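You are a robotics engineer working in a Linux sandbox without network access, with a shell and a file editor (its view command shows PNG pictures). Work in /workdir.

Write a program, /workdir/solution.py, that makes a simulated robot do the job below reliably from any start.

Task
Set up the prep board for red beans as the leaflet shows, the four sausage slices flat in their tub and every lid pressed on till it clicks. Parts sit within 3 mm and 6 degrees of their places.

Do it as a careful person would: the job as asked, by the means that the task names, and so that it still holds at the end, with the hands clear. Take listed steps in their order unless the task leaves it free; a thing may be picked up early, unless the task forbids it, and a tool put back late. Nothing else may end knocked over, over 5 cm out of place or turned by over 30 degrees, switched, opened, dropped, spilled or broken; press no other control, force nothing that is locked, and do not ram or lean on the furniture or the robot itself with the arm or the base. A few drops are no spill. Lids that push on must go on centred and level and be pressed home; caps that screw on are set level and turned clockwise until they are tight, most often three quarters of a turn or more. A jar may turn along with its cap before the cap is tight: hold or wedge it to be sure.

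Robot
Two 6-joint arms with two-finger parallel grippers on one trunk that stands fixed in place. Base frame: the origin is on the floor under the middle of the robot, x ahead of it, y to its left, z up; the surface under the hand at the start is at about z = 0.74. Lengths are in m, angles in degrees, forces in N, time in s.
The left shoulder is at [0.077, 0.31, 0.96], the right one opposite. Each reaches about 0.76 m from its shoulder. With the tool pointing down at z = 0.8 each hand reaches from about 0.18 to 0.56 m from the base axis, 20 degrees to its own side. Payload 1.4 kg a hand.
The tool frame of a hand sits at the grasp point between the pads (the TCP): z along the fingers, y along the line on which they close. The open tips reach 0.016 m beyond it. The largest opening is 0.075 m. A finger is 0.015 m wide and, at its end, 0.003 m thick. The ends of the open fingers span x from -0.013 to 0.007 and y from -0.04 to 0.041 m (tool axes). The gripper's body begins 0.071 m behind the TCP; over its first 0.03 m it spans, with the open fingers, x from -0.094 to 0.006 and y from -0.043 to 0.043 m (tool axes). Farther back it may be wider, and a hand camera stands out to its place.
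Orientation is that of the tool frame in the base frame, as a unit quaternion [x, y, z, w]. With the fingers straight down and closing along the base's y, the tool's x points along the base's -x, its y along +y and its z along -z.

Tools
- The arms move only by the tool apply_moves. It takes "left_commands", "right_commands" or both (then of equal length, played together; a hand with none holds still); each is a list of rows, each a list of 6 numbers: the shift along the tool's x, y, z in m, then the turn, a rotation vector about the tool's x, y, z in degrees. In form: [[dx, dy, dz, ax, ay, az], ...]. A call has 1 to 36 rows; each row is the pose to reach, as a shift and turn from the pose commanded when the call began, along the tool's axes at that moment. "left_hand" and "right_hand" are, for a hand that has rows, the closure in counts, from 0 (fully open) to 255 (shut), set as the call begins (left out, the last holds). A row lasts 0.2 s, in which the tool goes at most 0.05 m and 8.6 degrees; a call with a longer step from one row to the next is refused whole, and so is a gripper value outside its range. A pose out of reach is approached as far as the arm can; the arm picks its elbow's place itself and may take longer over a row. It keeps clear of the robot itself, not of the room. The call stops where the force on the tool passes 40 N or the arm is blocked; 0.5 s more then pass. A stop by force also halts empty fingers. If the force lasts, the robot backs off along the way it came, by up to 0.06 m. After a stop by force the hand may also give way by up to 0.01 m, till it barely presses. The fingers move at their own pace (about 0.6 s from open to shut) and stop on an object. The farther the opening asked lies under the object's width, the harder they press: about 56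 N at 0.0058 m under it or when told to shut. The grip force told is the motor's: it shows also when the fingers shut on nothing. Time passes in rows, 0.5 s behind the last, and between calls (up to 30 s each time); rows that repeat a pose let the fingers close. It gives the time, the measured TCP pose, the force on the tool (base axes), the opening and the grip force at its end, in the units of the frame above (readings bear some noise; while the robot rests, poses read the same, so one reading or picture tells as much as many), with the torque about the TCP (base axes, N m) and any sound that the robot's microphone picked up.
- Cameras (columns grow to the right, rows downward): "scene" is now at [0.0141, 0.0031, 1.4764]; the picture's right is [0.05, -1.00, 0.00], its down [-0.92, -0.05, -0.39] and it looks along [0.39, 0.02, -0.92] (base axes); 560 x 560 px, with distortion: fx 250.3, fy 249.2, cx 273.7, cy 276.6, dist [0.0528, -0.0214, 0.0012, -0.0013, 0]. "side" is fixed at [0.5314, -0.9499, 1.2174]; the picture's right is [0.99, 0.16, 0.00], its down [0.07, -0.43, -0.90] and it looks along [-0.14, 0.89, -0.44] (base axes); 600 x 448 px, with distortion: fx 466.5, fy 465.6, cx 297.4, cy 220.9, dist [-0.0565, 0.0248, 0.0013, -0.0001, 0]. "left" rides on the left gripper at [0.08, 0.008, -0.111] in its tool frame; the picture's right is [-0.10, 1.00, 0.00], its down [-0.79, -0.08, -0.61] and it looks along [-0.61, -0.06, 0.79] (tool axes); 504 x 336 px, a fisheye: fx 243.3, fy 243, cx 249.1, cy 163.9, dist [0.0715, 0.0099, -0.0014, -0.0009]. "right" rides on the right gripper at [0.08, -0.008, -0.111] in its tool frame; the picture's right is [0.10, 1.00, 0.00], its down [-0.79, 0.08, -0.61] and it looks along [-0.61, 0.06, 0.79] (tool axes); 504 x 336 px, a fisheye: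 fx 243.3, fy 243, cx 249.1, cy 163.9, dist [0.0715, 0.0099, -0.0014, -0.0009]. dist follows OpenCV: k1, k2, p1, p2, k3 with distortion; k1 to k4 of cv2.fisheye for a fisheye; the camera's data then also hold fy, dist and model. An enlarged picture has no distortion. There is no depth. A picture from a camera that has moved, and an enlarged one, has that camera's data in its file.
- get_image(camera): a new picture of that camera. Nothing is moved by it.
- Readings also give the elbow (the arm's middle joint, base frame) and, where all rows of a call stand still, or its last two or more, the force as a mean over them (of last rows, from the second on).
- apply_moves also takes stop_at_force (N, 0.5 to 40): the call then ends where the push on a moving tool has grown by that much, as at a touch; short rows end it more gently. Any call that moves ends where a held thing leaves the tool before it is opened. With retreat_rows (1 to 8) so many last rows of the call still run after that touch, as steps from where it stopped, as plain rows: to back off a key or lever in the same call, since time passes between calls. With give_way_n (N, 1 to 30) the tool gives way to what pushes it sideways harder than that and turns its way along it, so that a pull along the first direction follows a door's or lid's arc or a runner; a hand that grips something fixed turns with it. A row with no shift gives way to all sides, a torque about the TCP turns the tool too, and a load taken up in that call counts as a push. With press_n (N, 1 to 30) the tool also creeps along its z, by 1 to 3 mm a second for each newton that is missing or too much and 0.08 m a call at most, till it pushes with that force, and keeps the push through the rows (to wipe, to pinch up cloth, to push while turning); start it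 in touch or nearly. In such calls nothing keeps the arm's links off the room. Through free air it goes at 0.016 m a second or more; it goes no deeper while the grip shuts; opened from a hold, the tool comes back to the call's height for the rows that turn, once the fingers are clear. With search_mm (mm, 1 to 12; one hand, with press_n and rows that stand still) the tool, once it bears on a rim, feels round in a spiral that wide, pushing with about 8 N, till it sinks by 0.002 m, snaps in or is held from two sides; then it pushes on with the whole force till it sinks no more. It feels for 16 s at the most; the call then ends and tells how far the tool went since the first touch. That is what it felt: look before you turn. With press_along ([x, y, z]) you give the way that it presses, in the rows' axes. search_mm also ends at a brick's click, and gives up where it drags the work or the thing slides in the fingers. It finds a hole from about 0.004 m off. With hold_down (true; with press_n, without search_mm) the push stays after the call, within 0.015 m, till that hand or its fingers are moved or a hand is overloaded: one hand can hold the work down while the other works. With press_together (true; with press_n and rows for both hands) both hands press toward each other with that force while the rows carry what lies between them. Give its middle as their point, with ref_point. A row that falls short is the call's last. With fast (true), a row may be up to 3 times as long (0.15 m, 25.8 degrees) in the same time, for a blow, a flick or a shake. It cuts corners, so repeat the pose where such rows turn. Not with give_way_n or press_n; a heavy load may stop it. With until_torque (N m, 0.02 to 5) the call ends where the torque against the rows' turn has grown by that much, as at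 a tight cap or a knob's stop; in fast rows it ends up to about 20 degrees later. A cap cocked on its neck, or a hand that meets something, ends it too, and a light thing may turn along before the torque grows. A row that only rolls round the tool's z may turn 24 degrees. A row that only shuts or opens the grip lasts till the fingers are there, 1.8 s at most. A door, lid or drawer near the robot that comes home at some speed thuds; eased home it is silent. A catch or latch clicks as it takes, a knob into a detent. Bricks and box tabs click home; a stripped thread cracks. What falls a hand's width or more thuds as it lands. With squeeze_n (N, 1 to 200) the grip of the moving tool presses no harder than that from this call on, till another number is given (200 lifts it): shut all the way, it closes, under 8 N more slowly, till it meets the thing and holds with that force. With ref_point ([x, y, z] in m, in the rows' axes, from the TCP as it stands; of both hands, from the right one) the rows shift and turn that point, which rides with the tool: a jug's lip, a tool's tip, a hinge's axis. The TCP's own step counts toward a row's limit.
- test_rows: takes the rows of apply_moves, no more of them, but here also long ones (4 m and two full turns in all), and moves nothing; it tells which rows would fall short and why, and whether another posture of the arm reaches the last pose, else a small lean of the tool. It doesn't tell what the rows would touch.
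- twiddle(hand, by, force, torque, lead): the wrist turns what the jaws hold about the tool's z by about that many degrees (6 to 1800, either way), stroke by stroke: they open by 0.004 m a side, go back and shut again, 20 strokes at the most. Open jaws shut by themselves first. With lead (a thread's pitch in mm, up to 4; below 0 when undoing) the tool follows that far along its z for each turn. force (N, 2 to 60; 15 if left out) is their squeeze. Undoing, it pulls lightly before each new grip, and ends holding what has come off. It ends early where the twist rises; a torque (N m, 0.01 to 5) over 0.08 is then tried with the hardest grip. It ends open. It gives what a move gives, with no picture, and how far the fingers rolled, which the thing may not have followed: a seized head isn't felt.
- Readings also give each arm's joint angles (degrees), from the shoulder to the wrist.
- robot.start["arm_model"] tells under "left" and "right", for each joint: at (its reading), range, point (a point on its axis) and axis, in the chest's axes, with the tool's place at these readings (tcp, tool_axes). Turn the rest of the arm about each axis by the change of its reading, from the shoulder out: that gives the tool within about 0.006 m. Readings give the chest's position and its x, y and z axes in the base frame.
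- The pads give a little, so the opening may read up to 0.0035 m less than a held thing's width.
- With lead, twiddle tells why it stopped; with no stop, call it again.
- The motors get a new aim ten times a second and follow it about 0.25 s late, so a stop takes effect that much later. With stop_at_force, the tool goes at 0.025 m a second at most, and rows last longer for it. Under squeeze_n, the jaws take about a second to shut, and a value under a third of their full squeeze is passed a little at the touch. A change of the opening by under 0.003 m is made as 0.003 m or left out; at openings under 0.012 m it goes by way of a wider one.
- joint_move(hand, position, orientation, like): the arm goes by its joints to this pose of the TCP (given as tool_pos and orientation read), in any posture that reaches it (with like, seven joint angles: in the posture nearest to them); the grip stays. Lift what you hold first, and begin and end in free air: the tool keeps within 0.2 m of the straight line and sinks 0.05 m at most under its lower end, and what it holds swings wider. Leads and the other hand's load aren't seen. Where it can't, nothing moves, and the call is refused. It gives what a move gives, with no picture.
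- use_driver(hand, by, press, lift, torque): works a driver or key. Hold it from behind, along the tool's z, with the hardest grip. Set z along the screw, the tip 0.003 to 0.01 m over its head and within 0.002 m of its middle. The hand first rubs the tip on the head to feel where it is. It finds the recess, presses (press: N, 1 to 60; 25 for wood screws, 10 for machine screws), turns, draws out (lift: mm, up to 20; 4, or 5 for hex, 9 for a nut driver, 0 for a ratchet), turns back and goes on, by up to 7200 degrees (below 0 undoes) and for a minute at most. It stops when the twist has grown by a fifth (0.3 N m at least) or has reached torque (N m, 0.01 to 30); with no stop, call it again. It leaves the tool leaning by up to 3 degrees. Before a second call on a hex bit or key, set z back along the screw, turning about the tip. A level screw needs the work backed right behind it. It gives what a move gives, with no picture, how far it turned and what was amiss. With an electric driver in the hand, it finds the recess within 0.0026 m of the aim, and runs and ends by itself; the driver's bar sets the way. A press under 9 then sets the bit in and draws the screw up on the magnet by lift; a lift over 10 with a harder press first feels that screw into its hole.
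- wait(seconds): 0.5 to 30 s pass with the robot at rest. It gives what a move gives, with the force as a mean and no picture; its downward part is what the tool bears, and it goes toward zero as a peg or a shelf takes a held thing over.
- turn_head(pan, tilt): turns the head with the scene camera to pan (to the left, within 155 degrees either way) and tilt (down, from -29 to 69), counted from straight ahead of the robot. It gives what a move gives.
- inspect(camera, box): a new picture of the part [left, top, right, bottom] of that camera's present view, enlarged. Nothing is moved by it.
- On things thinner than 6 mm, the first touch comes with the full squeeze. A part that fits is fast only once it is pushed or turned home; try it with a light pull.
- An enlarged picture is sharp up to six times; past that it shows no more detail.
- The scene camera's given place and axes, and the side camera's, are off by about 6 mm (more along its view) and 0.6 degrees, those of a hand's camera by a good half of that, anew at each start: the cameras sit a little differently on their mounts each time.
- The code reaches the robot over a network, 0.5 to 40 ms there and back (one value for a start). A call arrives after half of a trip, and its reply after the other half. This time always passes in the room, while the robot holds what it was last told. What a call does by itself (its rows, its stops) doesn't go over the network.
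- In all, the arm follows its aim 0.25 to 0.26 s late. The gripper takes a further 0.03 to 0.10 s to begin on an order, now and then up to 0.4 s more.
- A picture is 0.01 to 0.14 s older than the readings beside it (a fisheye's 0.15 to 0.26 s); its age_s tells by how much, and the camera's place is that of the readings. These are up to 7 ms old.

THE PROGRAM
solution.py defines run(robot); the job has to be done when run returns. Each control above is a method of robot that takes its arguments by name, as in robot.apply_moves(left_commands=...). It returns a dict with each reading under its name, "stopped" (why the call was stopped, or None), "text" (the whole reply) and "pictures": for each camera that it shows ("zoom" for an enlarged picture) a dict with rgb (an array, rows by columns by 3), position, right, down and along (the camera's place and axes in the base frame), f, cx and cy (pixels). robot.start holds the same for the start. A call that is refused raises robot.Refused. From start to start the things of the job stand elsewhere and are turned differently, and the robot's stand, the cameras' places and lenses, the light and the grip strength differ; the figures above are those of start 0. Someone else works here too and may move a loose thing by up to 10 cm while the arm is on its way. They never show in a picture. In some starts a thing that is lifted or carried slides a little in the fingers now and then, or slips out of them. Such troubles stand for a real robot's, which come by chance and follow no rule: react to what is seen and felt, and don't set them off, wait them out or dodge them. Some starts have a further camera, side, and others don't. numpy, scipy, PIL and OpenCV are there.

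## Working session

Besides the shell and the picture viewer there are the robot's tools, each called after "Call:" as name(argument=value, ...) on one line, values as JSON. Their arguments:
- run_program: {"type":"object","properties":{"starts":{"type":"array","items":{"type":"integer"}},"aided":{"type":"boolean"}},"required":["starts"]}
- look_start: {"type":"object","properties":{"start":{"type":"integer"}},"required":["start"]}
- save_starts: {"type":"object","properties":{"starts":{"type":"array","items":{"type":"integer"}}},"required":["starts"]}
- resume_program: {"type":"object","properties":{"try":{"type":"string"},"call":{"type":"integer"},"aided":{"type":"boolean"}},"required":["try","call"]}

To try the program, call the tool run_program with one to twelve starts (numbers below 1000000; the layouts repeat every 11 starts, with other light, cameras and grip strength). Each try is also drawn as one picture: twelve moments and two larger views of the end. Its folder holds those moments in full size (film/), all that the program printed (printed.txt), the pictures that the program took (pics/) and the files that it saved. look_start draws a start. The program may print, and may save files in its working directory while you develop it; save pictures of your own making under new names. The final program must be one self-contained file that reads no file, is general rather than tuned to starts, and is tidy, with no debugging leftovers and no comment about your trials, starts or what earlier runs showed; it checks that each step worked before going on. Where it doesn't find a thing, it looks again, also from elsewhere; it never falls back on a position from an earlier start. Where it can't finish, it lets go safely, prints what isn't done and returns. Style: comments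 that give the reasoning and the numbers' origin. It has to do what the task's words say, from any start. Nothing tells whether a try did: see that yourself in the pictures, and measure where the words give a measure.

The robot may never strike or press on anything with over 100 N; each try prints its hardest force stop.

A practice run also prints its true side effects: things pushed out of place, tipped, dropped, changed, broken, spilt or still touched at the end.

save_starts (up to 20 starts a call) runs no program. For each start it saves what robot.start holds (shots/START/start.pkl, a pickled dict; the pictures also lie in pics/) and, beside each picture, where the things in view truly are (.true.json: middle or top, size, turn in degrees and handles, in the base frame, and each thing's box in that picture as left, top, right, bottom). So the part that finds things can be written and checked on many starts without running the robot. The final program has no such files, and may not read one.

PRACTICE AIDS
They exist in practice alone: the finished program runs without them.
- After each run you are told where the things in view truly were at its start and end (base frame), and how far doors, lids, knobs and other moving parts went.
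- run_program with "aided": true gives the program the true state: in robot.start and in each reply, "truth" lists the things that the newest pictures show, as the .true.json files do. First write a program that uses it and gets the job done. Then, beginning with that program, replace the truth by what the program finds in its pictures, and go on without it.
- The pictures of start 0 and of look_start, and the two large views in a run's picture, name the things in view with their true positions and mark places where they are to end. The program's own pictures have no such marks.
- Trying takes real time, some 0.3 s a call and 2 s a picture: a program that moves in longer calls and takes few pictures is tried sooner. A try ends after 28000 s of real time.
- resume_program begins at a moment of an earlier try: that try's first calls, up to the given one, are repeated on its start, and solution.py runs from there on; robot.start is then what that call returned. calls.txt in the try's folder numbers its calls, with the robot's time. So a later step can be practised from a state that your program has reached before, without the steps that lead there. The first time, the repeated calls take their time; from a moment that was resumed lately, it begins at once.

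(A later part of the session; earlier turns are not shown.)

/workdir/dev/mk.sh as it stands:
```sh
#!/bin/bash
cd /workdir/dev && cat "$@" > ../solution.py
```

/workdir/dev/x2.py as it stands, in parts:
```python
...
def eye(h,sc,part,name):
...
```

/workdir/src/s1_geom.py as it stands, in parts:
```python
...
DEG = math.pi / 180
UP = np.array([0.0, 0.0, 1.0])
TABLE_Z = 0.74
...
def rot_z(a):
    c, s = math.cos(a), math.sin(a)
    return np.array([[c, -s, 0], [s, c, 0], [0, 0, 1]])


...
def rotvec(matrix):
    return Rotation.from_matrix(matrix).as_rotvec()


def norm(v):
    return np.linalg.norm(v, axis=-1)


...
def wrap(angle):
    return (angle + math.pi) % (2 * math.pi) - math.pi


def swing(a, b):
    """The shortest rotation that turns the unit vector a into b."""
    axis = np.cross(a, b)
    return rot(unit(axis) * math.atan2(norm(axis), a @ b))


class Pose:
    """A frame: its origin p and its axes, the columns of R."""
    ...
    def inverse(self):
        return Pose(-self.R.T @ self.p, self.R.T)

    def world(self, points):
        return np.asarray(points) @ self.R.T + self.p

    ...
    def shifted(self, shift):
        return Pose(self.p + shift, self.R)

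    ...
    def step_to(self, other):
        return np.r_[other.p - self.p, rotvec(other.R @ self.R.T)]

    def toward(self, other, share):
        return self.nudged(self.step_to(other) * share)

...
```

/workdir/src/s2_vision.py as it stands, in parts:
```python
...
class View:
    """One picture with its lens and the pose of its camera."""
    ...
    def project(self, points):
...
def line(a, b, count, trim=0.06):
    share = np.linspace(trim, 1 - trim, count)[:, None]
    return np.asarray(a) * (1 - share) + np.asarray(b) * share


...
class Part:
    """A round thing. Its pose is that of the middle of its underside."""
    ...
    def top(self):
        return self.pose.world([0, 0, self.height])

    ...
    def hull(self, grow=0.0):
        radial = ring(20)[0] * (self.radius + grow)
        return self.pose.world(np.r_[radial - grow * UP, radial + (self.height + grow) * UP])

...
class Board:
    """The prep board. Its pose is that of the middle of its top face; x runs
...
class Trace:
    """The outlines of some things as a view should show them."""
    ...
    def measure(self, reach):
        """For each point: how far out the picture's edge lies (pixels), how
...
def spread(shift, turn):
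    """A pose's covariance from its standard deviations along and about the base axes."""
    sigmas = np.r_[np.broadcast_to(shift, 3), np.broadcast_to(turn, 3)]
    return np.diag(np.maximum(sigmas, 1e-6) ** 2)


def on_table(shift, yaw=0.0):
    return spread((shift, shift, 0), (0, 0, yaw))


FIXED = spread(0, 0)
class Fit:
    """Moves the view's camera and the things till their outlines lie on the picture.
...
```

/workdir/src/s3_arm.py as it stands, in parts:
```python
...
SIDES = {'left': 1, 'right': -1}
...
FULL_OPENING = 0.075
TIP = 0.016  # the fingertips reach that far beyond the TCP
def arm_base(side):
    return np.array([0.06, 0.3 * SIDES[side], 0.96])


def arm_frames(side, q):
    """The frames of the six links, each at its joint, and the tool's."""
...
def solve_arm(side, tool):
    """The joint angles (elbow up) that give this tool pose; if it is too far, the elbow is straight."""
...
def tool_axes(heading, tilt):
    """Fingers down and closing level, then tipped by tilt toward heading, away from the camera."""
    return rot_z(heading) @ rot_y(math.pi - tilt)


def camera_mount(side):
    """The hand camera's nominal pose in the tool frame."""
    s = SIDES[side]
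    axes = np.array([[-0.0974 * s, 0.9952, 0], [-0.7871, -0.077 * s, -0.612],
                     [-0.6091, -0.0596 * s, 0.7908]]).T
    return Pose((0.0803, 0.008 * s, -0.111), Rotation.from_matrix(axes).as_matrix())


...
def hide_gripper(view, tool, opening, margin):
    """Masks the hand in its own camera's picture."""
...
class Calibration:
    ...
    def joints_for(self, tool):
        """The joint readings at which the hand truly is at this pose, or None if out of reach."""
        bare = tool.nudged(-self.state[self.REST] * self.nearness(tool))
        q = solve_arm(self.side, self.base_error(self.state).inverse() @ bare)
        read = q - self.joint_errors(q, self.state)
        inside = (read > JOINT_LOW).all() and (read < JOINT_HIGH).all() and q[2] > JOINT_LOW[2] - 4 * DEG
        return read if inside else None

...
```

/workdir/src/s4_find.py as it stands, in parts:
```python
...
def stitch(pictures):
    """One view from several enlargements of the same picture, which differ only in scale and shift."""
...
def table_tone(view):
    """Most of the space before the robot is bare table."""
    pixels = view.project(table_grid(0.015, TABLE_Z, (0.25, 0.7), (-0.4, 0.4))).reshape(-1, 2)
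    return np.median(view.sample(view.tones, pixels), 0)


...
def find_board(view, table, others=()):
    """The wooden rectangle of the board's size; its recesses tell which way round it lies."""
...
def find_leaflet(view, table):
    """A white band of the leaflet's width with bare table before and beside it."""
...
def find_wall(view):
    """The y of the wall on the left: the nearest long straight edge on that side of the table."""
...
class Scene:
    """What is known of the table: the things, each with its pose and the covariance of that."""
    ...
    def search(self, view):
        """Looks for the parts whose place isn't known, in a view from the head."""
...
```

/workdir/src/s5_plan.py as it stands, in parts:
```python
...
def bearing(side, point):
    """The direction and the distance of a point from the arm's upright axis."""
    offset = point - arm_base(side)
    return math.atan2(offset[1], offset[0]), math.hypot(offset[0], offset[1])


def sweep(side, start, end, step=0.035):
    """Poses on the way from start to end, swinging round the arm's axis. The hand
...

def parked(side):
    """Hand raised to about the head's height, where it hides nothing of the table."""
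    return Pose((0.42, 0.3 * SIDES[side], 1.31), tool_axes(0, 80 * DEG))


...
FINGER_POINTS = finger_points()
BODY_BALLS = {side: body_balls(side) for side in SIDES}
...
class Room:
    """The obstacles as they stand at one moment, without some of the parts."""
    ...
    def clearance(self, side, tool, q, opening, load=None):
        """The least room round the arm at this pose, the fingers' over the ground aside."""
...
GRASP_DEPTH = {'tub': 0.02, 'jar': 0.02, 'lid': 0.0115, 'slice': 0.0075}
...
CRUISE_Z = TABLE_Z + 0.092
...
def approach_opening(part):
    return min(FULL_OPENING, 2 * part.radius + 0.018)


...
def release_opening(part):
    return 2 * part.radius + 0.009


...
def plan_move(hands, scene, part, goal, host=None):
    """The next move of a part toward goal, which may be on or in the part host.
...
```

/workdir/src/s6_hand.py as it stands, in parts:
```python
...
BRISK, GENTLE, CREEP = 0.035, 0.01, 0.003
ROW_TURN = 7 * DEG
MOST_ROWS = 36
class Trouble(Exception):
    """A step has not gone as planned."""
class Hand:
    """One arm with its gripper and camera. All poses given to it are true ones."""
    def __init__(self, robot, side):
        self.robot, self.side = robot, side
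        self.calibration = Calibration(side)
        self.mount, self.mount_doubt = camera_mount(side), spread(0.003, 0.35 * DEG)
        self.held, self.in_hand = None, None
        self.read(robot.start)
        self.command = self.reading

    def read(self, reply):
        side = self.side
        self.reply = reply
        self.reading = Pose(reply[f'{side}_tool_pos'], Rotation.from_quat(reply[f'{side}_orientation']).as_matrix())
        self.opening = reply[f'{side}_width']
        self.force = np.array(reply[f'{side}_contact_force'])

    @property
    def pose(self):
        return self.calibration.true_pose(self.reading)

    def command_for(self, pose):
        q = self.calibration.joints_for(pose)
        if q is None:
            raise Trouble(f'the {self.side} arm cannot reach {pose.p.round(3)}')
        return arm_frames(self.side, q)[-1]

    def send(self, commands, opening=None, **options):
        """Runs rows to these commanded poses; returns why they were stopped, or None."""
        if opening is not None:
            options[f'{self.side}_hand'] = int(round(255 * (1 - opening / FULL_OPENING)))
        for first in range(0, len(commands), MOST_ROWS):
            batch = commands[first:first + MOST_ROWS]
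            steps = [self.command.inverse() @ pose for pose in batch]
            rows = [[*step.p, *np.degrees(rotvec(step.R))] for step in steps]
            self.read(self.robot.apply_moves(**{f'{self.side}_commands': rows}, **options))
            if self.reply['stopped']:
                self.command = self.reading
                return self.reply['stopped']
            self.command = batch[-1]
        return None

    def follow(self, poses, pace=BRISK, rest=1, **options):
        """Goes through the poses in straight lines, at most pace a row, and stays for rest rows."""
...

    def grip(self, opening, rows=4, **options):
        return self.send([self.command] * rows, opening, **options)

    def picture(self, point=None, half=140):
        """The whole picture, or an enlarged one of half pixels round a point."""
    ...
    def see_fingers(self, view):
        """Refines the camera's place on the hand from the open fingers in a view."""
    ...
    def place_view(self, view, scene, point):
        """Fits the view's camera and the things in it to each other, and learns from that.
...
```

```bash
cd /workdir; cat >> src/s5_plan.py <<'E'
def cruising(side, tool, load):
    """The pose, raised till the hand and its load pass over everything on the table."""
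    balls = BODY_BALLS[side]
    points = np.r_[FINGER_POINTS + (0, 0.04, 0), FINGER_POINTS * (1, -1, 1) - (0, 0.04, 0), load]
    lowest = min(tool.world(points)[:, 2].min(), (tool.world(balls[:, :3])[:, 2] - balls[:, 3]).min())
    return tool.shifted(UP * max(0.0, CRUISE_Z - lowest))


def plan_route(hand, goal, room):
    """Poses from where the hand is to above goal: up, then across, if need be drawn in on the way."""
    side, load = hand.side, hand.load
    start, end = cruising(side, hand.pose, load), cruising(side, goal, load)
    direct = sweep(side, start, end)
    middle = direct[len(direct) // 2]
    azimuth, distance = bearing(side, middle.p)
    heading = math.atan2(-middle.R[0, 1], middle.R[1, 1])
    vias = [[]] + [[Pose(middle.p + rot_z(azimuth) @ (radius - distance, 0, rise), rot_z(turn) @ middle.R)]
                   for rise in (0, 0.05) for radius in (distance - 0.04, distance - 0.1, 0.42, 0.5)
                   for turn in (0, wrap(azimuth - heading))]
    for via in vias:
        stops = [start] + via + [end]
        poses = [cruising(side, pose, load) for a, b in zip(stops, stops[1:]) for pose in sweep(side, a, b)]
        joints = [hand.calibration.joints_for(pose) for pose in poses]
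        if all(q is not None for q in joints):
            gaps = [room.clearance(side, pose, q, FULL_OPENING, load) for pose, q in zip(poses, joints)]
            if min(gaps) >= min(0.008, gaps[0], gaps[-1]):
                return [start] + poses
    return None


E
python3 - <<'E'
s=open('src/s6_hand.py').read()
s=s.replace("""        self.held, self.in_hand = None, None
""","""        self.held, self.in_hand = None, None
        self.lead = np.zeros(3)
""")
s=s.replace('''    def command_for(self''','''    @property
    def load(self):
        """Points on what the hand holds, in the tool frame."""
        if not self.held:
            return np.zeros((0, 3))
        return Part(self.held.kind, self.held.colour, self.in_hand).hull()

    def command_for(self''')
s=s.replace('''    def grip(self''','''    def settle(self, pose):
        """Goes to a pose close by. Friction holds the joints a little short, so the aim is led on."""
        for _ in range(3):
            if self.follow([pose.shifted(self.lead)], GENTLE):
                raise Trouble(f'the {self.side} hand has met something')
            miss = pose.p - self.pose.p
            if norm(miss) < 0.0004:
                break
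            self.lead = np.clip(self.lead + 0.8 * miss, -0.006, 0.006)

    def carrying(self, axes, foot):
        """The tool pose, with about these axes, at which the held part stands upright at foot."""
        level = swing(axes @ self.in_hand.R[:, 2], UP) @ axes
        return Pose(foot - level @ self.in_hand.p, level)

    def grip(self''')
s+='''
    def see_held(self, view, scene):
        """Finds how the held part sits in the fingers; returns how much of its outline agrees."""
        part, tool = self.held, view.pose @ self.mount.inverse()
        view.usable[:] = 1
        hide_gripper(view, tool, self.opening, 0.012)
        # The flat pads keep it centred and square; it can slide, and turn about their line.
        axes = np.kron(np.eye(2), tool.R)
        best = (0.0, self.in_hand)
        for slide, turn, reach in ((0.002, 2 * DEG, 1.2 * DEG), (0.008, 10 * DEG, 5 * DEG)):
            part.pose = tool @ self.in_hand
            doubt = axes @ spread((slide, 0.001, slide), (0.5 * DEG, turn, 0.5 * DEG)) @ axes.T
            support = Fit(view, {part: doubt}, scene.things, FIXED, reach).support[part]
            if support > best[0] + 0.05:
                best = (support, tool.inverse() @ part.pose)
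            if support > 0.7:
                break
        if best[0] > 0.35:
            self.in_hand = best[1]
        part.pose = tool @ self.in_hand
        return best[0]


'''
open('src/s6_hand.py','w').write(s)
E
cat > src/s7_job.py <<'E'
# ---------------------------------------------------------------------------
# The job
# ---------------------------------------------------------------------------

# Soft food dents from 7 N on; the plastic parts weigh under 1 N.
SQUEEZE = {'tub': 15, 'jar': 15, 'lid': 15, 'slice': 4}


class Job:

    def __init__(self, robot):
        self.robot = robot
        self.scene = Scene()
        self.hands = [Hand(robot, side) for side in SIDES]
        self.out = None

    # --- Getting about -----------------------------------------------------

    def travel(self, hand, goal, opening=None):
        """Brings a hand above goal, the other one out of its way first."""
        if self.out not in (None, hand):
            self.park()
        self.out = hand
        route = plan_route(hand, goal, Room(self.scene, [hand.held]))
        if not route:
            raise Trouble(f'the {hand.side} hand has no free way to {goal.p.round(3)}')
        here = hand.pose
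        if route[0].p[2] > here.p[2] + 0.002:
            # Slowly out of the narrow first, and the fingers move only once they are clear.
            rise = [here.shifted(UP * min(h, route[0].p[2] - here.p[2])) for h in (0.004, 0.01, 0.02, 0.04, 1)]
            if hand.follow([pose.shifted(hand.lead) for pose in rise], rest=0):
                raise Trouble(f'the {hand.side} hand was stopped while rising')
        hand.lead = np.zeros(3)
        if hand.follow(route[1:], rest=2, opening=opening):
            raise Trouble(f'the {hand.side} hand was stopped on its way')

    def park(self):
        if self.out:
            self.travel(self.out, parked(self.out.side))
            self.out = None

    # --- Looking -----------------------------------------------------------

    def head_view(self):
        robot = self.robot
        whole = View(robot.get_image(camera='scene')['pictures']['scene'])
        pictures = []
        for y in (0.41, 0, -0.41):
            corners = whole.project(np.array([(x, y + dy, z) for x, z in ((0.22, TABLE_Z), (0.83, 0.8))
                                              for dy in (-0.27, 0.27)]))
            box = [int(v) for v in np.r_[corners.min(0), corners.max(0)]]
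            pictures.append(robot.inspect(camera='scene', box=box)['pictures']['zoom'])
        return whole, stitch(pictures)

    def first_survey(self):
        scene = self.scene
        for hand in self.hands:
            hand.follow(sweep(hand.side, hand.pose, parked(hand.side)), opening=FULL_OPENING)
        self.robot.turn_head(pan=0, tilt=58)
        self.robot.wait(seconds=0.5)
        whole, view = self.head_view()
        table = table_tone(view)
        scene.board, scene.leaflet, scene.wall = find_board(view, table), find_leaflet(view, table), find_wall(whole)
        scene.search(view)

    def survey(self):
        self.park()
        scene = self.scene
        _, view = self.head_view()
        for part in scene.parts:
            if part in self.done:
                continue
            before = part.pose
            fit = Fit(view, {part: on_table(0.006)}, scene.things, reach=0.8 * DEG)
            part.pose = before if fit.support[part] > 0.4 else None
        scene.search(view)

    def calibrate(self, hand):
        mirror = SIDES[hand.side]
        for azimuth, distance, z, turn, tilt in ((-35, 0.40, 0.93, 0, 15), (-30, 0.42, 0.90, 40, 10), (-15, 0.48, 0.90, -25, 35)):
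            point = arm_base(hand.side) * (1, 1, 0) + rot_z(azimuth * mirror * DEG) @ (distance, 0, z)
            self.travel(hand, Pose(point, tool_axes((azimuth + turn) * mirror * DEG, tilt * DEG)))
            hand.see_fingers(hand.picture(hand.pose.p, 100))
            hand.place_view(hand.picture(), self.scene, np.r_[point[:2], TABLE_Z])

    def look(self, hand, point, half=140):
        view = hand.picture(point, half) if half else hand.picture()
        fit = hand.place_view(view, self.scene, point)
        if hand.held and hand.see_held(view, self.scene) < 0.2:
            raise Trouble(f'the {hand.held} is not seen in the fingers')
        return fit

    # --- Handling ----------------------------------------------------------

    def take(self, stance, part):
        hand, opening = stance.hand, approach_opening(part)
        self.travel(hand, stance.tool(part.pose.p), opening)
        above = UP * (GRASP_DEPTH[part.kind] + 0.012)
        for half in (0, 140, 140, 140):
            fit = self.look(hand, part.middle, half)
            if not fit or fit.support[part] < 0.4:
                raise Trouble(f'the {part} is not where it was')
            hover = stance.tool(part.pose.p).shifted(above)
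            near = norm(hover.p - hand.pose.p) < 0.004
            hand.settle(hover)
            if half and near:
                break
        grasp = hover.shifted(-above)
        hand.follow([grasp.shifted(hand.lead)], 0.005, stop_at_force=8)
        if hand.pose.p[2] > grasp.p[2] + 0.004:
            raise Trouble(f'the fingers did not get down round the {part}')
        hand.grip(0, 7, squeeze_n=SQUEEZE[part.kind])
        if abs(hand.opening - 2 * part.radius) > 0.005:
            hand.grip(opening)
            raise Trouble(f'the fingers did not close on the {part}')
        hand.held, hand.in_hand = part, hand.pose.inverse() @ part.pose
        hand.in_hand.p[1] = 0

    def line_up(self, stance, aim, height, tolerance):
        """Brings the held part level to this height over aim(), which pictures refine."""
        hand, part = stance.hand, stance.hand.held
        axes = stance.tool(aim()).R
        self.travel(hand, hand.carrying(axes, aim()))
        self.look(hand, aim() + UP * height, 0)
        for _ in range(4):
            hand.settle(hand.carrying(axes, aim() + UP * height))
            self.look(hand, aim() + UP * height)
            if norm((part.pose.p - aim())[:2]) < tolerance and part.pose.lean < 1.5 * DEG:
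                break
        else:
            hand.settle(hand.carrying(axes, aim() + UP * height))
        return hand.carrying(axes, aim())

    def let_go(self, hand, opening):
        part = hand.held
        hand.grip(opening)
        part.pose = Pose((hand.pose @ hand.in_hand).p)
        hand.held = None

    def set_down(self, stance):
        hand, part = stance.hand, stance.hand.held
        down = self.line_up(stance, lambda: stance.foot, 0.012, 0.01)
        hand.follow([down.shifted(hand.lead - 0.001 * UP)], CREEP, stop_at_force=5)
        self.let_go(hand, approach_opening(part))
        part.pose.p[2], part.doubt = TABLE_Z, on_table(0.003)

    def seat(self, stance):
        hand, part, board = stance.hand, stance.hand.held, self.scene.board
        down = self.line_up(stance, lambda: board.seat(part), Board.DEPTH + 0.006, 0.0006)
        hand.follow([down.shifted(hand.lead - 0.001 * UP)], CREEP, stop_at_force=8)
        self.let_go(hand, release_opening(part))
        part.pose, part.doubt = Pose(board.seat(part)), on_table(0.0006)

    def fill_in(self, stance):
        hand, part, tub = stance.hand, stance.hand.held, self.scene.tubs[3]
        down = self.line_up(stance, lambda: tub.top, 0.005, 0.0008)
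        tips = down.world([(x, y, TIP) for x in (-0.0045, 0.007) for y in (-0.02, 0.02)])[:, 2].min()
        hand.settle(down.shifted(UP * (tub.top[2] + 0.0015 - tips)))
        self.let_go(hand, release_opening(part))
        part.pose, part.doubt = Pose(tub.pose.p + UP * 0.003), FIXED

    def bring(self, part, goal, finish, host=None):
        for _ in range(8):
            try:
                move = plan_move(self.hands, self.scene, part, goal, host)
                if not move:
                    return
                pick, put = move
                self.take(pick, part)
                if put.foot is goal:
                    finish(put)
                    self.done.append(part)
                    return
                self.set_down(put)
            except Trouble as trouble:
                print(trouble)
                if any(hand.held for hand in self.hands):
                    raise
                self.survey()
E
cat > dev/hooks.py <<'E'
import pickle,time as _time
np.set_printoptions(precision=4,suppress=True,linewidth=200)
MM=np.array([1e3,1e3,1e3,1/DEG,1/DEG,1/DEG])
LOG=open('log.txt','w'); REC=[]; N=[0]; VIEWS=[]
def log(*a): print(f'[{N[0]}]',*a,file=LOG,flush=True)
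def r1(v,k=1): return np.round(np.asarray(v,float),k).tolist()
class Spy:
    def __init__(s,robot): s._r=robot; s.start=robot.start; s.Refused=robot.Refused
    def __getattr__(s,n):
        f=getattr(s._r,n)
        def g(**k):
            r=f(**k); N[0]+=1
            if 'truth' in r and r['truth']: TRUTH[:]=r['truth']
            return r
        return g
TRUTH=[]
def save(view,things,others,name,scale=1.5):
    im=cv2.resize(view.rgb,None,fx=scale,fy=scale,interpolation=cv2.INTER_CUBIC)[...,::-1].copy()
    tr=Trace(view,things,others); f,c,v=tr.measure(2.0)
    for u,ff,cc,vv in zip(tr.pixels,f,c,v):
        if vv: cv2.circle(im,tuple((((u+.5)*scale-.5)*8).astype(int)),8,(255,255,0) if cc>.2 and abs(ff)<1.2 else (255,0,255),-1,shift=3)
    cv2.putText(im,name,(5,20),0,.7,(0,0,255),2); cv2.imwrite(name+'.jpg',im)
def wrapm(cls,name,after=None,before=None):
    f=getattr(cls,name)
    def g(self,*a,**k):
        if before: before(self,*a,**k)
        r=f(self,*a,**k)
        if after: after(self,r,*a,**k)
        return r
    setattr(cls,name,g)
def _send(h,r,commands,opening=None,**k):
    rp=h.reply; extra=[l for l in rp['text'].split('\n') if l.split(':')[0].strip() not in rp and 'truth' not in l[:12] and not l.startswith('head')]
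    log(f"  {h.side[0]} send n={len(commands)} t={rp['time']} {k or ''} op={opening} z={h.pose.p[2]:.4f} err={r1(commands[-1].step_to(h.reading)*MM) if commands else ''} F={r1(h.force)} w={h.opening} g={rp[h.side+'_grip_force']}",r or '',*[e[:200] for e in extra],*[f'{k}={rp[k]}' for k in rp if 'sound' in k or 'heard' in k])
    if commands: REC.append((N[0],h.side,commands[-1].p,commands[-1].R,h.reading.p,h.reading.R,h.force,rp[h.side+'_ft_torque'],rp[h.side+'_joint angles'],r))
wrapm(Hand,'send',_send)
def _pv(h,f,view,scene,point):
    log('  view',None if f is None else (round(float(f.overall),2),f.points_on_edge),'corr',r1(h.calibration.expected.step_to(view.pose)*MM),'' if f is None else {str(t):round(float(f.support[t]),2) for t in f.things if f.seen[t]>.4 and (f.support[t]<.5 or norm(t.pose.p-point)<.045)})
    if not h.held: save(view,[t for t in scene.things if t.kind!='leaflet'],scene.things,f'v{N[0]:04d}')
wrapm(Hand,'place_view',_pv)
def _sh0(h,view,scene): h._ih=h.in_hand
def _sh(h,r,view,scene):
    log('  held',h.held,round(float(r),2),'change',r1(h._ih.step_to(h.in_hand)*MM),'lean',round(h.held.pose.lean/DEG,1),'foot',h.held.pose.p)
    save(view,[t for t in scene.things if t.kind!='leaflet'],scene.things,f'v{N[0]:04d}')
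wrapm(Hand,'see_held',_sh,_sh0)
wrapm(Hand,'see_fingers',lambda h,r,v:log('  fingers',r,r1(camera_mount(h.side).step_to(h.mount)*MM)))
def desc(st): return f"{st.hand.side} tilt {round(st.hold.tilt/DEG)} bite {st.hold.bite*1e3:.0f} rel {round(wrap(st.heading-bearing(st.hand.side,st.foot)[0])/DEG)} at {st.foot} r={bearing(st.hand.side,st.foot)[1]:.3f} cost {st.cost:.1f}"
for _n in ('take','set_down','seat','fill_in','put_on','press'):
    if hasattr(Job,_n): wrapm(Job,_n,None,lambda j,st,*a,_n=_n,**k:log(_n.upper(),*a,desc(st) if isinstance(st,Stance) else st))
for _n in ('survey','first_survey'):
    wrapm(Job,_n,lambda j,r,*a,_n=_n,**k:log(_n.upper(),len(j.scene.parts),'missing',[str(p) for p in j.scene.all_parts if p.pose is None]))
def dump(j):
    pickle.dump(REC,open('rec.pkl','wb'))
E
cat > dev/x3.py <<'E'
def run(robot):
    j=Job(Spy(robot)); j.done=[]; sc=j.scene
    try:
        j.first_survey()
        for h in j.hands[::-1]: j.calibrate(h)
        for p in sc.tubs: j.bring(p,sc.board.seat(p),j.seat)
        for p in sc.slices: j.bring(p,sc.tubs[3].top-UP*.003,j.fill_in,sc.tubs[3])
        def put_on(stance):
            hand,part=stance.hand,stance.hand.held; tub=sc.tubs[sc.lids.index(part)]
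            down=j.line_up(stance,lambda:tub.top,.005,.0006)
            for d in np.arange(0,.03,.002):
                hand.follow([down.shifted(hand.lead-UP*d)],CREEP); log('   depth',round((tub.top[2]-(hand.pose@hand.in_hand).p[2])*1e3,1))
                if hand.force[2]>28: break
            j.look(hand,tub.top)
            hand.follow([hand.pose],CREEP)
            j.let_go(hand,FULL_OPENING); part.doubt=spread(.002,2*DEG)
            j.travel(hand,hand.pose); j.look(hand,tub.top); log('lid foot rel. rim',r1((part.pose.p-tub.top)*1e3),part.pose.lean/DEG)
        for i in (3,2): j.bring(sc.lids[i],sc.tubs[i].top-UP*.012,put_on,sc.tubs[i])
        j.park()
    finally: dump(j)
E
cd dev; ./mk.sh ../src/s*.py hooks.py x3.py
```

```text
(no output)
```

Call:
run_program(starts=[7])

```text
start 7: the program crashed; ended at 3 s after 1 calls; force stops 0; side effects: none; picture: runs/009_start7/film.png
truly, at the start (base frame, m): prep board middle [0.438, 0.044, 0.751], turned -172.0 degrees; celery tub middle [0.696, 0.233, 0.77], turned -139.0 degrees; pepper tub middle [0.4, 0.33, 0.77], turned 59.0 degrees; onion tub middle [0.563, -0.146, 0.77], turned 4.0 degrees; sausage tub middle [0.634, 0.423, 0.77], turned -8.0 degrees; cajun seasoning jar middle [0.382, 0.194, 0.768], turned 164.0 degrees; black pepper jar middle [0.615, 0.208, 0.768], turned 22.0 degrees; bouillon jar middle [0.565, 0.351, 0.768], turned 18.0 degrees; thyme jar middle [0.531, 0.21, 0.768], turned -24.0 degrees; thick sausage slice middle [0.523, -0.488, 0.746], turned 78.0 degrees; thick sausage slice middle [0.29, -0.276, 0.746], turned -121.0 degrees; thick sausage slice middle [0.442, -0.305, 0.75], turned -135.0 degrees; thick sausage slice middle [0.431, -0.125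, 0.746], turned 170.0 degrees; tub lid middle [0.644, -0.267, 0.747], turned -14.0 degrees; tub lid middle [0.751, -0.373, 0.747], turned -35.0 degrees; tub lid middle [0.387, -0.481, 0.747], turned 43.0 degrees
truly, at the end (base frame, m): prep board middle [0.438, 0.044, 0.751], turned -172.0 degrees; celery tub middle [0.696, 0.233, 0.77], turned -139.0 degrees; pepper tub middle [0.4, 0.33, 0.77], turned 59.0 degrees; onion tub middle [0.563, -0.146, 0.77], turned 4.0 degrees; sausage tub middle [0.634, 0.423, 0.77], turned -8.0 degrees; cajun seasoning jar middle [0.382, 0.194, 0.768], turned 164.0 degrees; black pepper jar middle [0.615, 0.208, 0.768], turned 22.0 degrees; bouillon jar middle [0.565, 0.351, 0.768], turned 18.0 degrees; thyme jar middle [0.531, 0.21, 0.768], turned -24.0 degrees; thick sausage slice middle [0.523, -0.488, 0.746], turned 78.0 degrees; thick sausage slice middle [0.29, -0.276, 0.746], turned -121.0 degrees; thick sausage slice middle [0.442, -0.305, 0.75], turned -135.0 degrees; thick sausage slice middle [0.431, -0.125, 0.746], turned 170.0 degrees; tub lid middle [0.644, -0.267, 0.747], turned -14.0 degrees; tub lid middle [0.751, -0.373, 0.747], turned -35.0 degrees; tub lid middle [0.387, -0.481, 0.747], turned 43.0 degrees
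Traceback (most recent call last):
  File "solution.py", line 1713, in run
    j.first_survey()
    ~~~~~~~~~~~~~~^^
  File "solution.py", line 1684, in g
    r=f(self,*a,**k)
  File "solution.py", line 1536, in first_survey
    hand.follow(sweep(hand.side, hand.pose, parked(hand.side)), opening=FULL_OPENING)
    ~~~~~~~~~~~^^^^^^^^^^^^^^^^^^^^^^^^^^^^^^^^^^^^^^^^^^^^^^^^^^^^^^^^^^^^^^^^^^^^^^
  File "solution.py", line 1387, in follow
    start, end = commands[-1], self.command_for(pose)
                               ~~~~~~~~~~~~~~~~^^^^^^
  File "solution.py", line 1365, in command_for
    raise Trouble(f'the {self.side} arm cannot reach {pose.p.round(3)}')
<run_path>.Trouble: the right arm cannot reach [ 0.311 -0.256  1.054]
```

```bash
cd /workdir; python3 - <<'E'
s=open('src/s5_plan.py').read()
s=s.replace('''def parked(side):''','''def joint_sweep(side, start, end):
    """Poses on the way from start to end with all joints turning evenly, which never leaves their ranges."""
    a, b = solve_arm(side, start), solve_arm(side, end)
    count = max(1, math.ceil(np.abs(b - a).max() / (4 * DEG)))
    return [arm_frames(side, a + (b - a) * (i + 1) / count)[-1] for i in range(count)]


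def parked(side):''')
s=s.replace('''    for via in vias:
        stops = [start] + via + [end]
        poses = [cruising(side, pose, load) for a, b in zip(stops, stops[1:]) for pose in sweep(side, a, b)]
''','''    # An empty hand may tilt as it likes.
    for via, way in itertools.product(vias, (sweep,) if hand.held else (sweep, joint_sweep)):
        stops = [start] + via + [end]
        poses = [cruising(side, pose, load) for a, b in zip(stops, stops[1:]) for pose in way(side, a, b)]
''')
open('src/s5_plan.py','w').write(s)
s=open('src/s7_job.py').read()
s=s.replace("hand.follow(sweep(hand.side, hand.pose, parked(hand.side)), opening=FULL_OPENING)","hand.send(joint_sweep(hand.side, hand.reading, parked(hand.side)), FULL_OPENING)")
open('src/s7_job.py','w').write(s)
s=open('src/s6_hand.py').read()
old=s[s.index("    def send(self"):s.index("    def settle(")]
new='''    def send(self, commands, opening=None, pace=BRISK, rest=1, **options):
        """Goes through commanded poses in straight lines, at most pace a row, and stays
        for rest rows. Returns why the robot stopped on the way, or None."""
        poses = [self.command]
        for end in commands:
            start = poses[-1]
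            step = start.step_to(end)
            count = math.ceil(max(norm(step[:3]) / pace, norm(step[3:]) / ROW_TURN, 1e-9))
            poses += [start.toward(end, (i + 1) / count) for i in range(count)]
        poses = poses[1:] + poses[-1:] * rest
        if opening is not None:
            options[f'{self.side}_hand'] = int(round(255 * (1 - opening / FULL_OPENING)))
        for first in range(0, len(poses), MOST_ROWS):
            batch = poses[first:first + MOST_ROWS]
            steps = [self.command.inverse() @ pose for pose in batch]
            rows = [[*step.p, *np.degrees(rotvec(step.R))] for step in steps]
            self.read(self.robot.apply_moves(**{f'{self.side}_commands': rows}, **options))
            if self.reply['stopped']:
                self.command = self.reading
                return self.reply['stopped']
            self.command = batch[-1]
        return None

    def follow(self, poses, pace=BRISK, **options):
        return self.send([self.command_for(pose) for pose in poses], pace=pace, **options)

'''
s=s.replace(old,new).replace("return self.send([self.command] * rows, opening, **options)","return self.send([], opening, rest=rows, **options)")
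open('src/s6_hand.py','w').write(s)
s=open('dev/hooks.py').read()
s=s.replace("err={r1(commands[-1].step_to(h.reading)*MM) if commands else ''}","err={r1((commands[-1] if commands else h.command).step_to(h.reading)*MM)}")
open('dev/hooks.py','w').write(s)
E
cd dev; ./mk.sh ../src/s*.py hooks.py x3.py; wc -l ../src/*
```

```text
   96 ../src/s1_geom.py
  462 ../src/s2_vision.py
  180 ../src/s3_arm.py
  260 ../src/s4_find.py
  327 ../src/s5_plan.py
  162 ../src/s6_hand.py
  179 ../src/s7_job.py
 1666 total
```

Call:
run_program(starts=[7])

```text
start 7: the program crashed; ended at 201 s after 151 calls; force stops 0; side effects: pb sausage tub is still touched; picture: runs/010_start7/film.png
truly, at the start (base frame, m): prep board middle [0.438, 0.044, 0.751], turned -172.0 degrees; celery tub middle [0.696, 0.233, 0.77], turned -139.0 degrees; pepper tub middle [0.4, 0.33, 0.77], turned 59.0 degrees; onion tub middle [0.563, -0.146, 0.77], turned 4.0 degrees; sausage tub middle [0.634, 0.423, 0.77], turned -8.0 degrees; cajun seasoning jar middle [0.382, 0.194, 0.768], turned 164.0 degrees; black pepper jar middle [0.615, 0.208, 0.768], turned 22.0 degrees; bouillon jar middle [0.565, 0.351, 0.768], turned 18.0 degrees; thyme jar middle [0.531, 0.21, 0.768], turned -24.0 degrees; thick sausage slice middle [0.523, -0.488, 0.746], turned 78.0 degrees; thick sausage slice middle [0.29, -0.276, 0.746], turned -121.0 degrees; thick sausage slice middle [0.442, -0.305, 0.75], turned -135.0 degrees; thick sausage slice middle [0.431, -0.125, 0.746], turned 170.0 degrees; tub lid middle [0.644, -0.267, 0.747], turned -14.0 degrees; tub lid middle [0.751, -0.373, 0.747], turned -35.0 degrees; tub lid middle [0.387, -0.481, 0.747], turned 43.0 degrees
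truly, at the end (base frame, m): prep board middle [0.438, 0.044, 0.751], turned -172.0 degrees; celery tub middle [0.564, 0.018, 0.778], turned -150.0 degrees; pepper tub middle [0.486, 0.009, 0.786], turned -87.0 degrees; onion tub middle [0.404, -0.003, 0.778], turned 19.0 degrees; sausage tub middle [0.634, 0.423, 0.77], turned -8.0 degrees; cajun seasoning jar middle [0.382, 0.194, 0.768], turned 164.0 degrees; black pepper jar middle [0.615, 0.208, 0.768], turned 22.0 degrees; bouillon jar middle [0.565, 0.351, 0.768], turned 18.0 degrees; thyme jar middle [0.531, 0.21, 0.768], turned -24.0 degrees; thick sausage slice middle [0.523, -0.488, 0.746], turned 78.0 degrees; thick sausage slice middle [0.29, -0.276, 0.746], turned -121.0 degrees; thick sausage slice middle [0.442, -0.305, 0.75], turned -135.0 degrees; thick sausage slice middle [0.431, -0.125, 0.746], turned 170.0 degrees; tub lid middle [0.644, -0.267, 0.747], turned -14.0 degrees; tub lid middle [0.751, -0.373, 0.747], turned -35.0 degrees; tub lid middle [0.387, -0.481, 0.747], turned 43.0 degrees
the left arm cannot reach [0.619 0.427 0.888]
Traceback (most recent call last):
  File "solution.py", line 1724, in run
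    for p in sc.tubs: j.bring(p,sc.board.seat(p),j.seat)
                      ~~~~~~~^^^^^^^^^^^^^^^^^^^^^^^^^^^
  File "solution.py", line 1658, in bring
    finish(put)
    ~~~~~~^^^^^
  File "solution.py", line 1693, in g
    r=f(self,*a,**k)
  File "solution.py", line 1636, in seat
    down = self.line_up(stance, lambda: board.seat(part), Board.DEPTH + 0.006, 0.0006)
  File "solution.py", line 1610, in line_up
    self.travel(hand, hand.carrying(axes, aim()))
    ~~~~~~~~~~~^^^^^^^^^^^^^^^^^^^^^^^^^^^^^^^^^^
  File "solution.py", line 1518, in travel
    if hand.follow([pose.shifted(hand.lead) for pose in rise], rest=0):
       ~~~~~~~~~~~^^^^^^^^^^^^^^^^^^^^^^^^^^^^^^^^^^^^^^^^^^^^^^^^^^^^
  File "solution.py", line 1400, in follow
    return self.send([self.command_for(pose) for pose in poses], pace=pace, **options)
                      ~~~~~~~~~~~~~~~~^^^^^^
  File "solution.py", line 1373, in command_for
    raise Trouble(f'the {self.side} arm cannot reach {pose.p.round(3)}')
<run_path>.Trouble: the left arm cannot reach [0.619 0.427 0.888]
```

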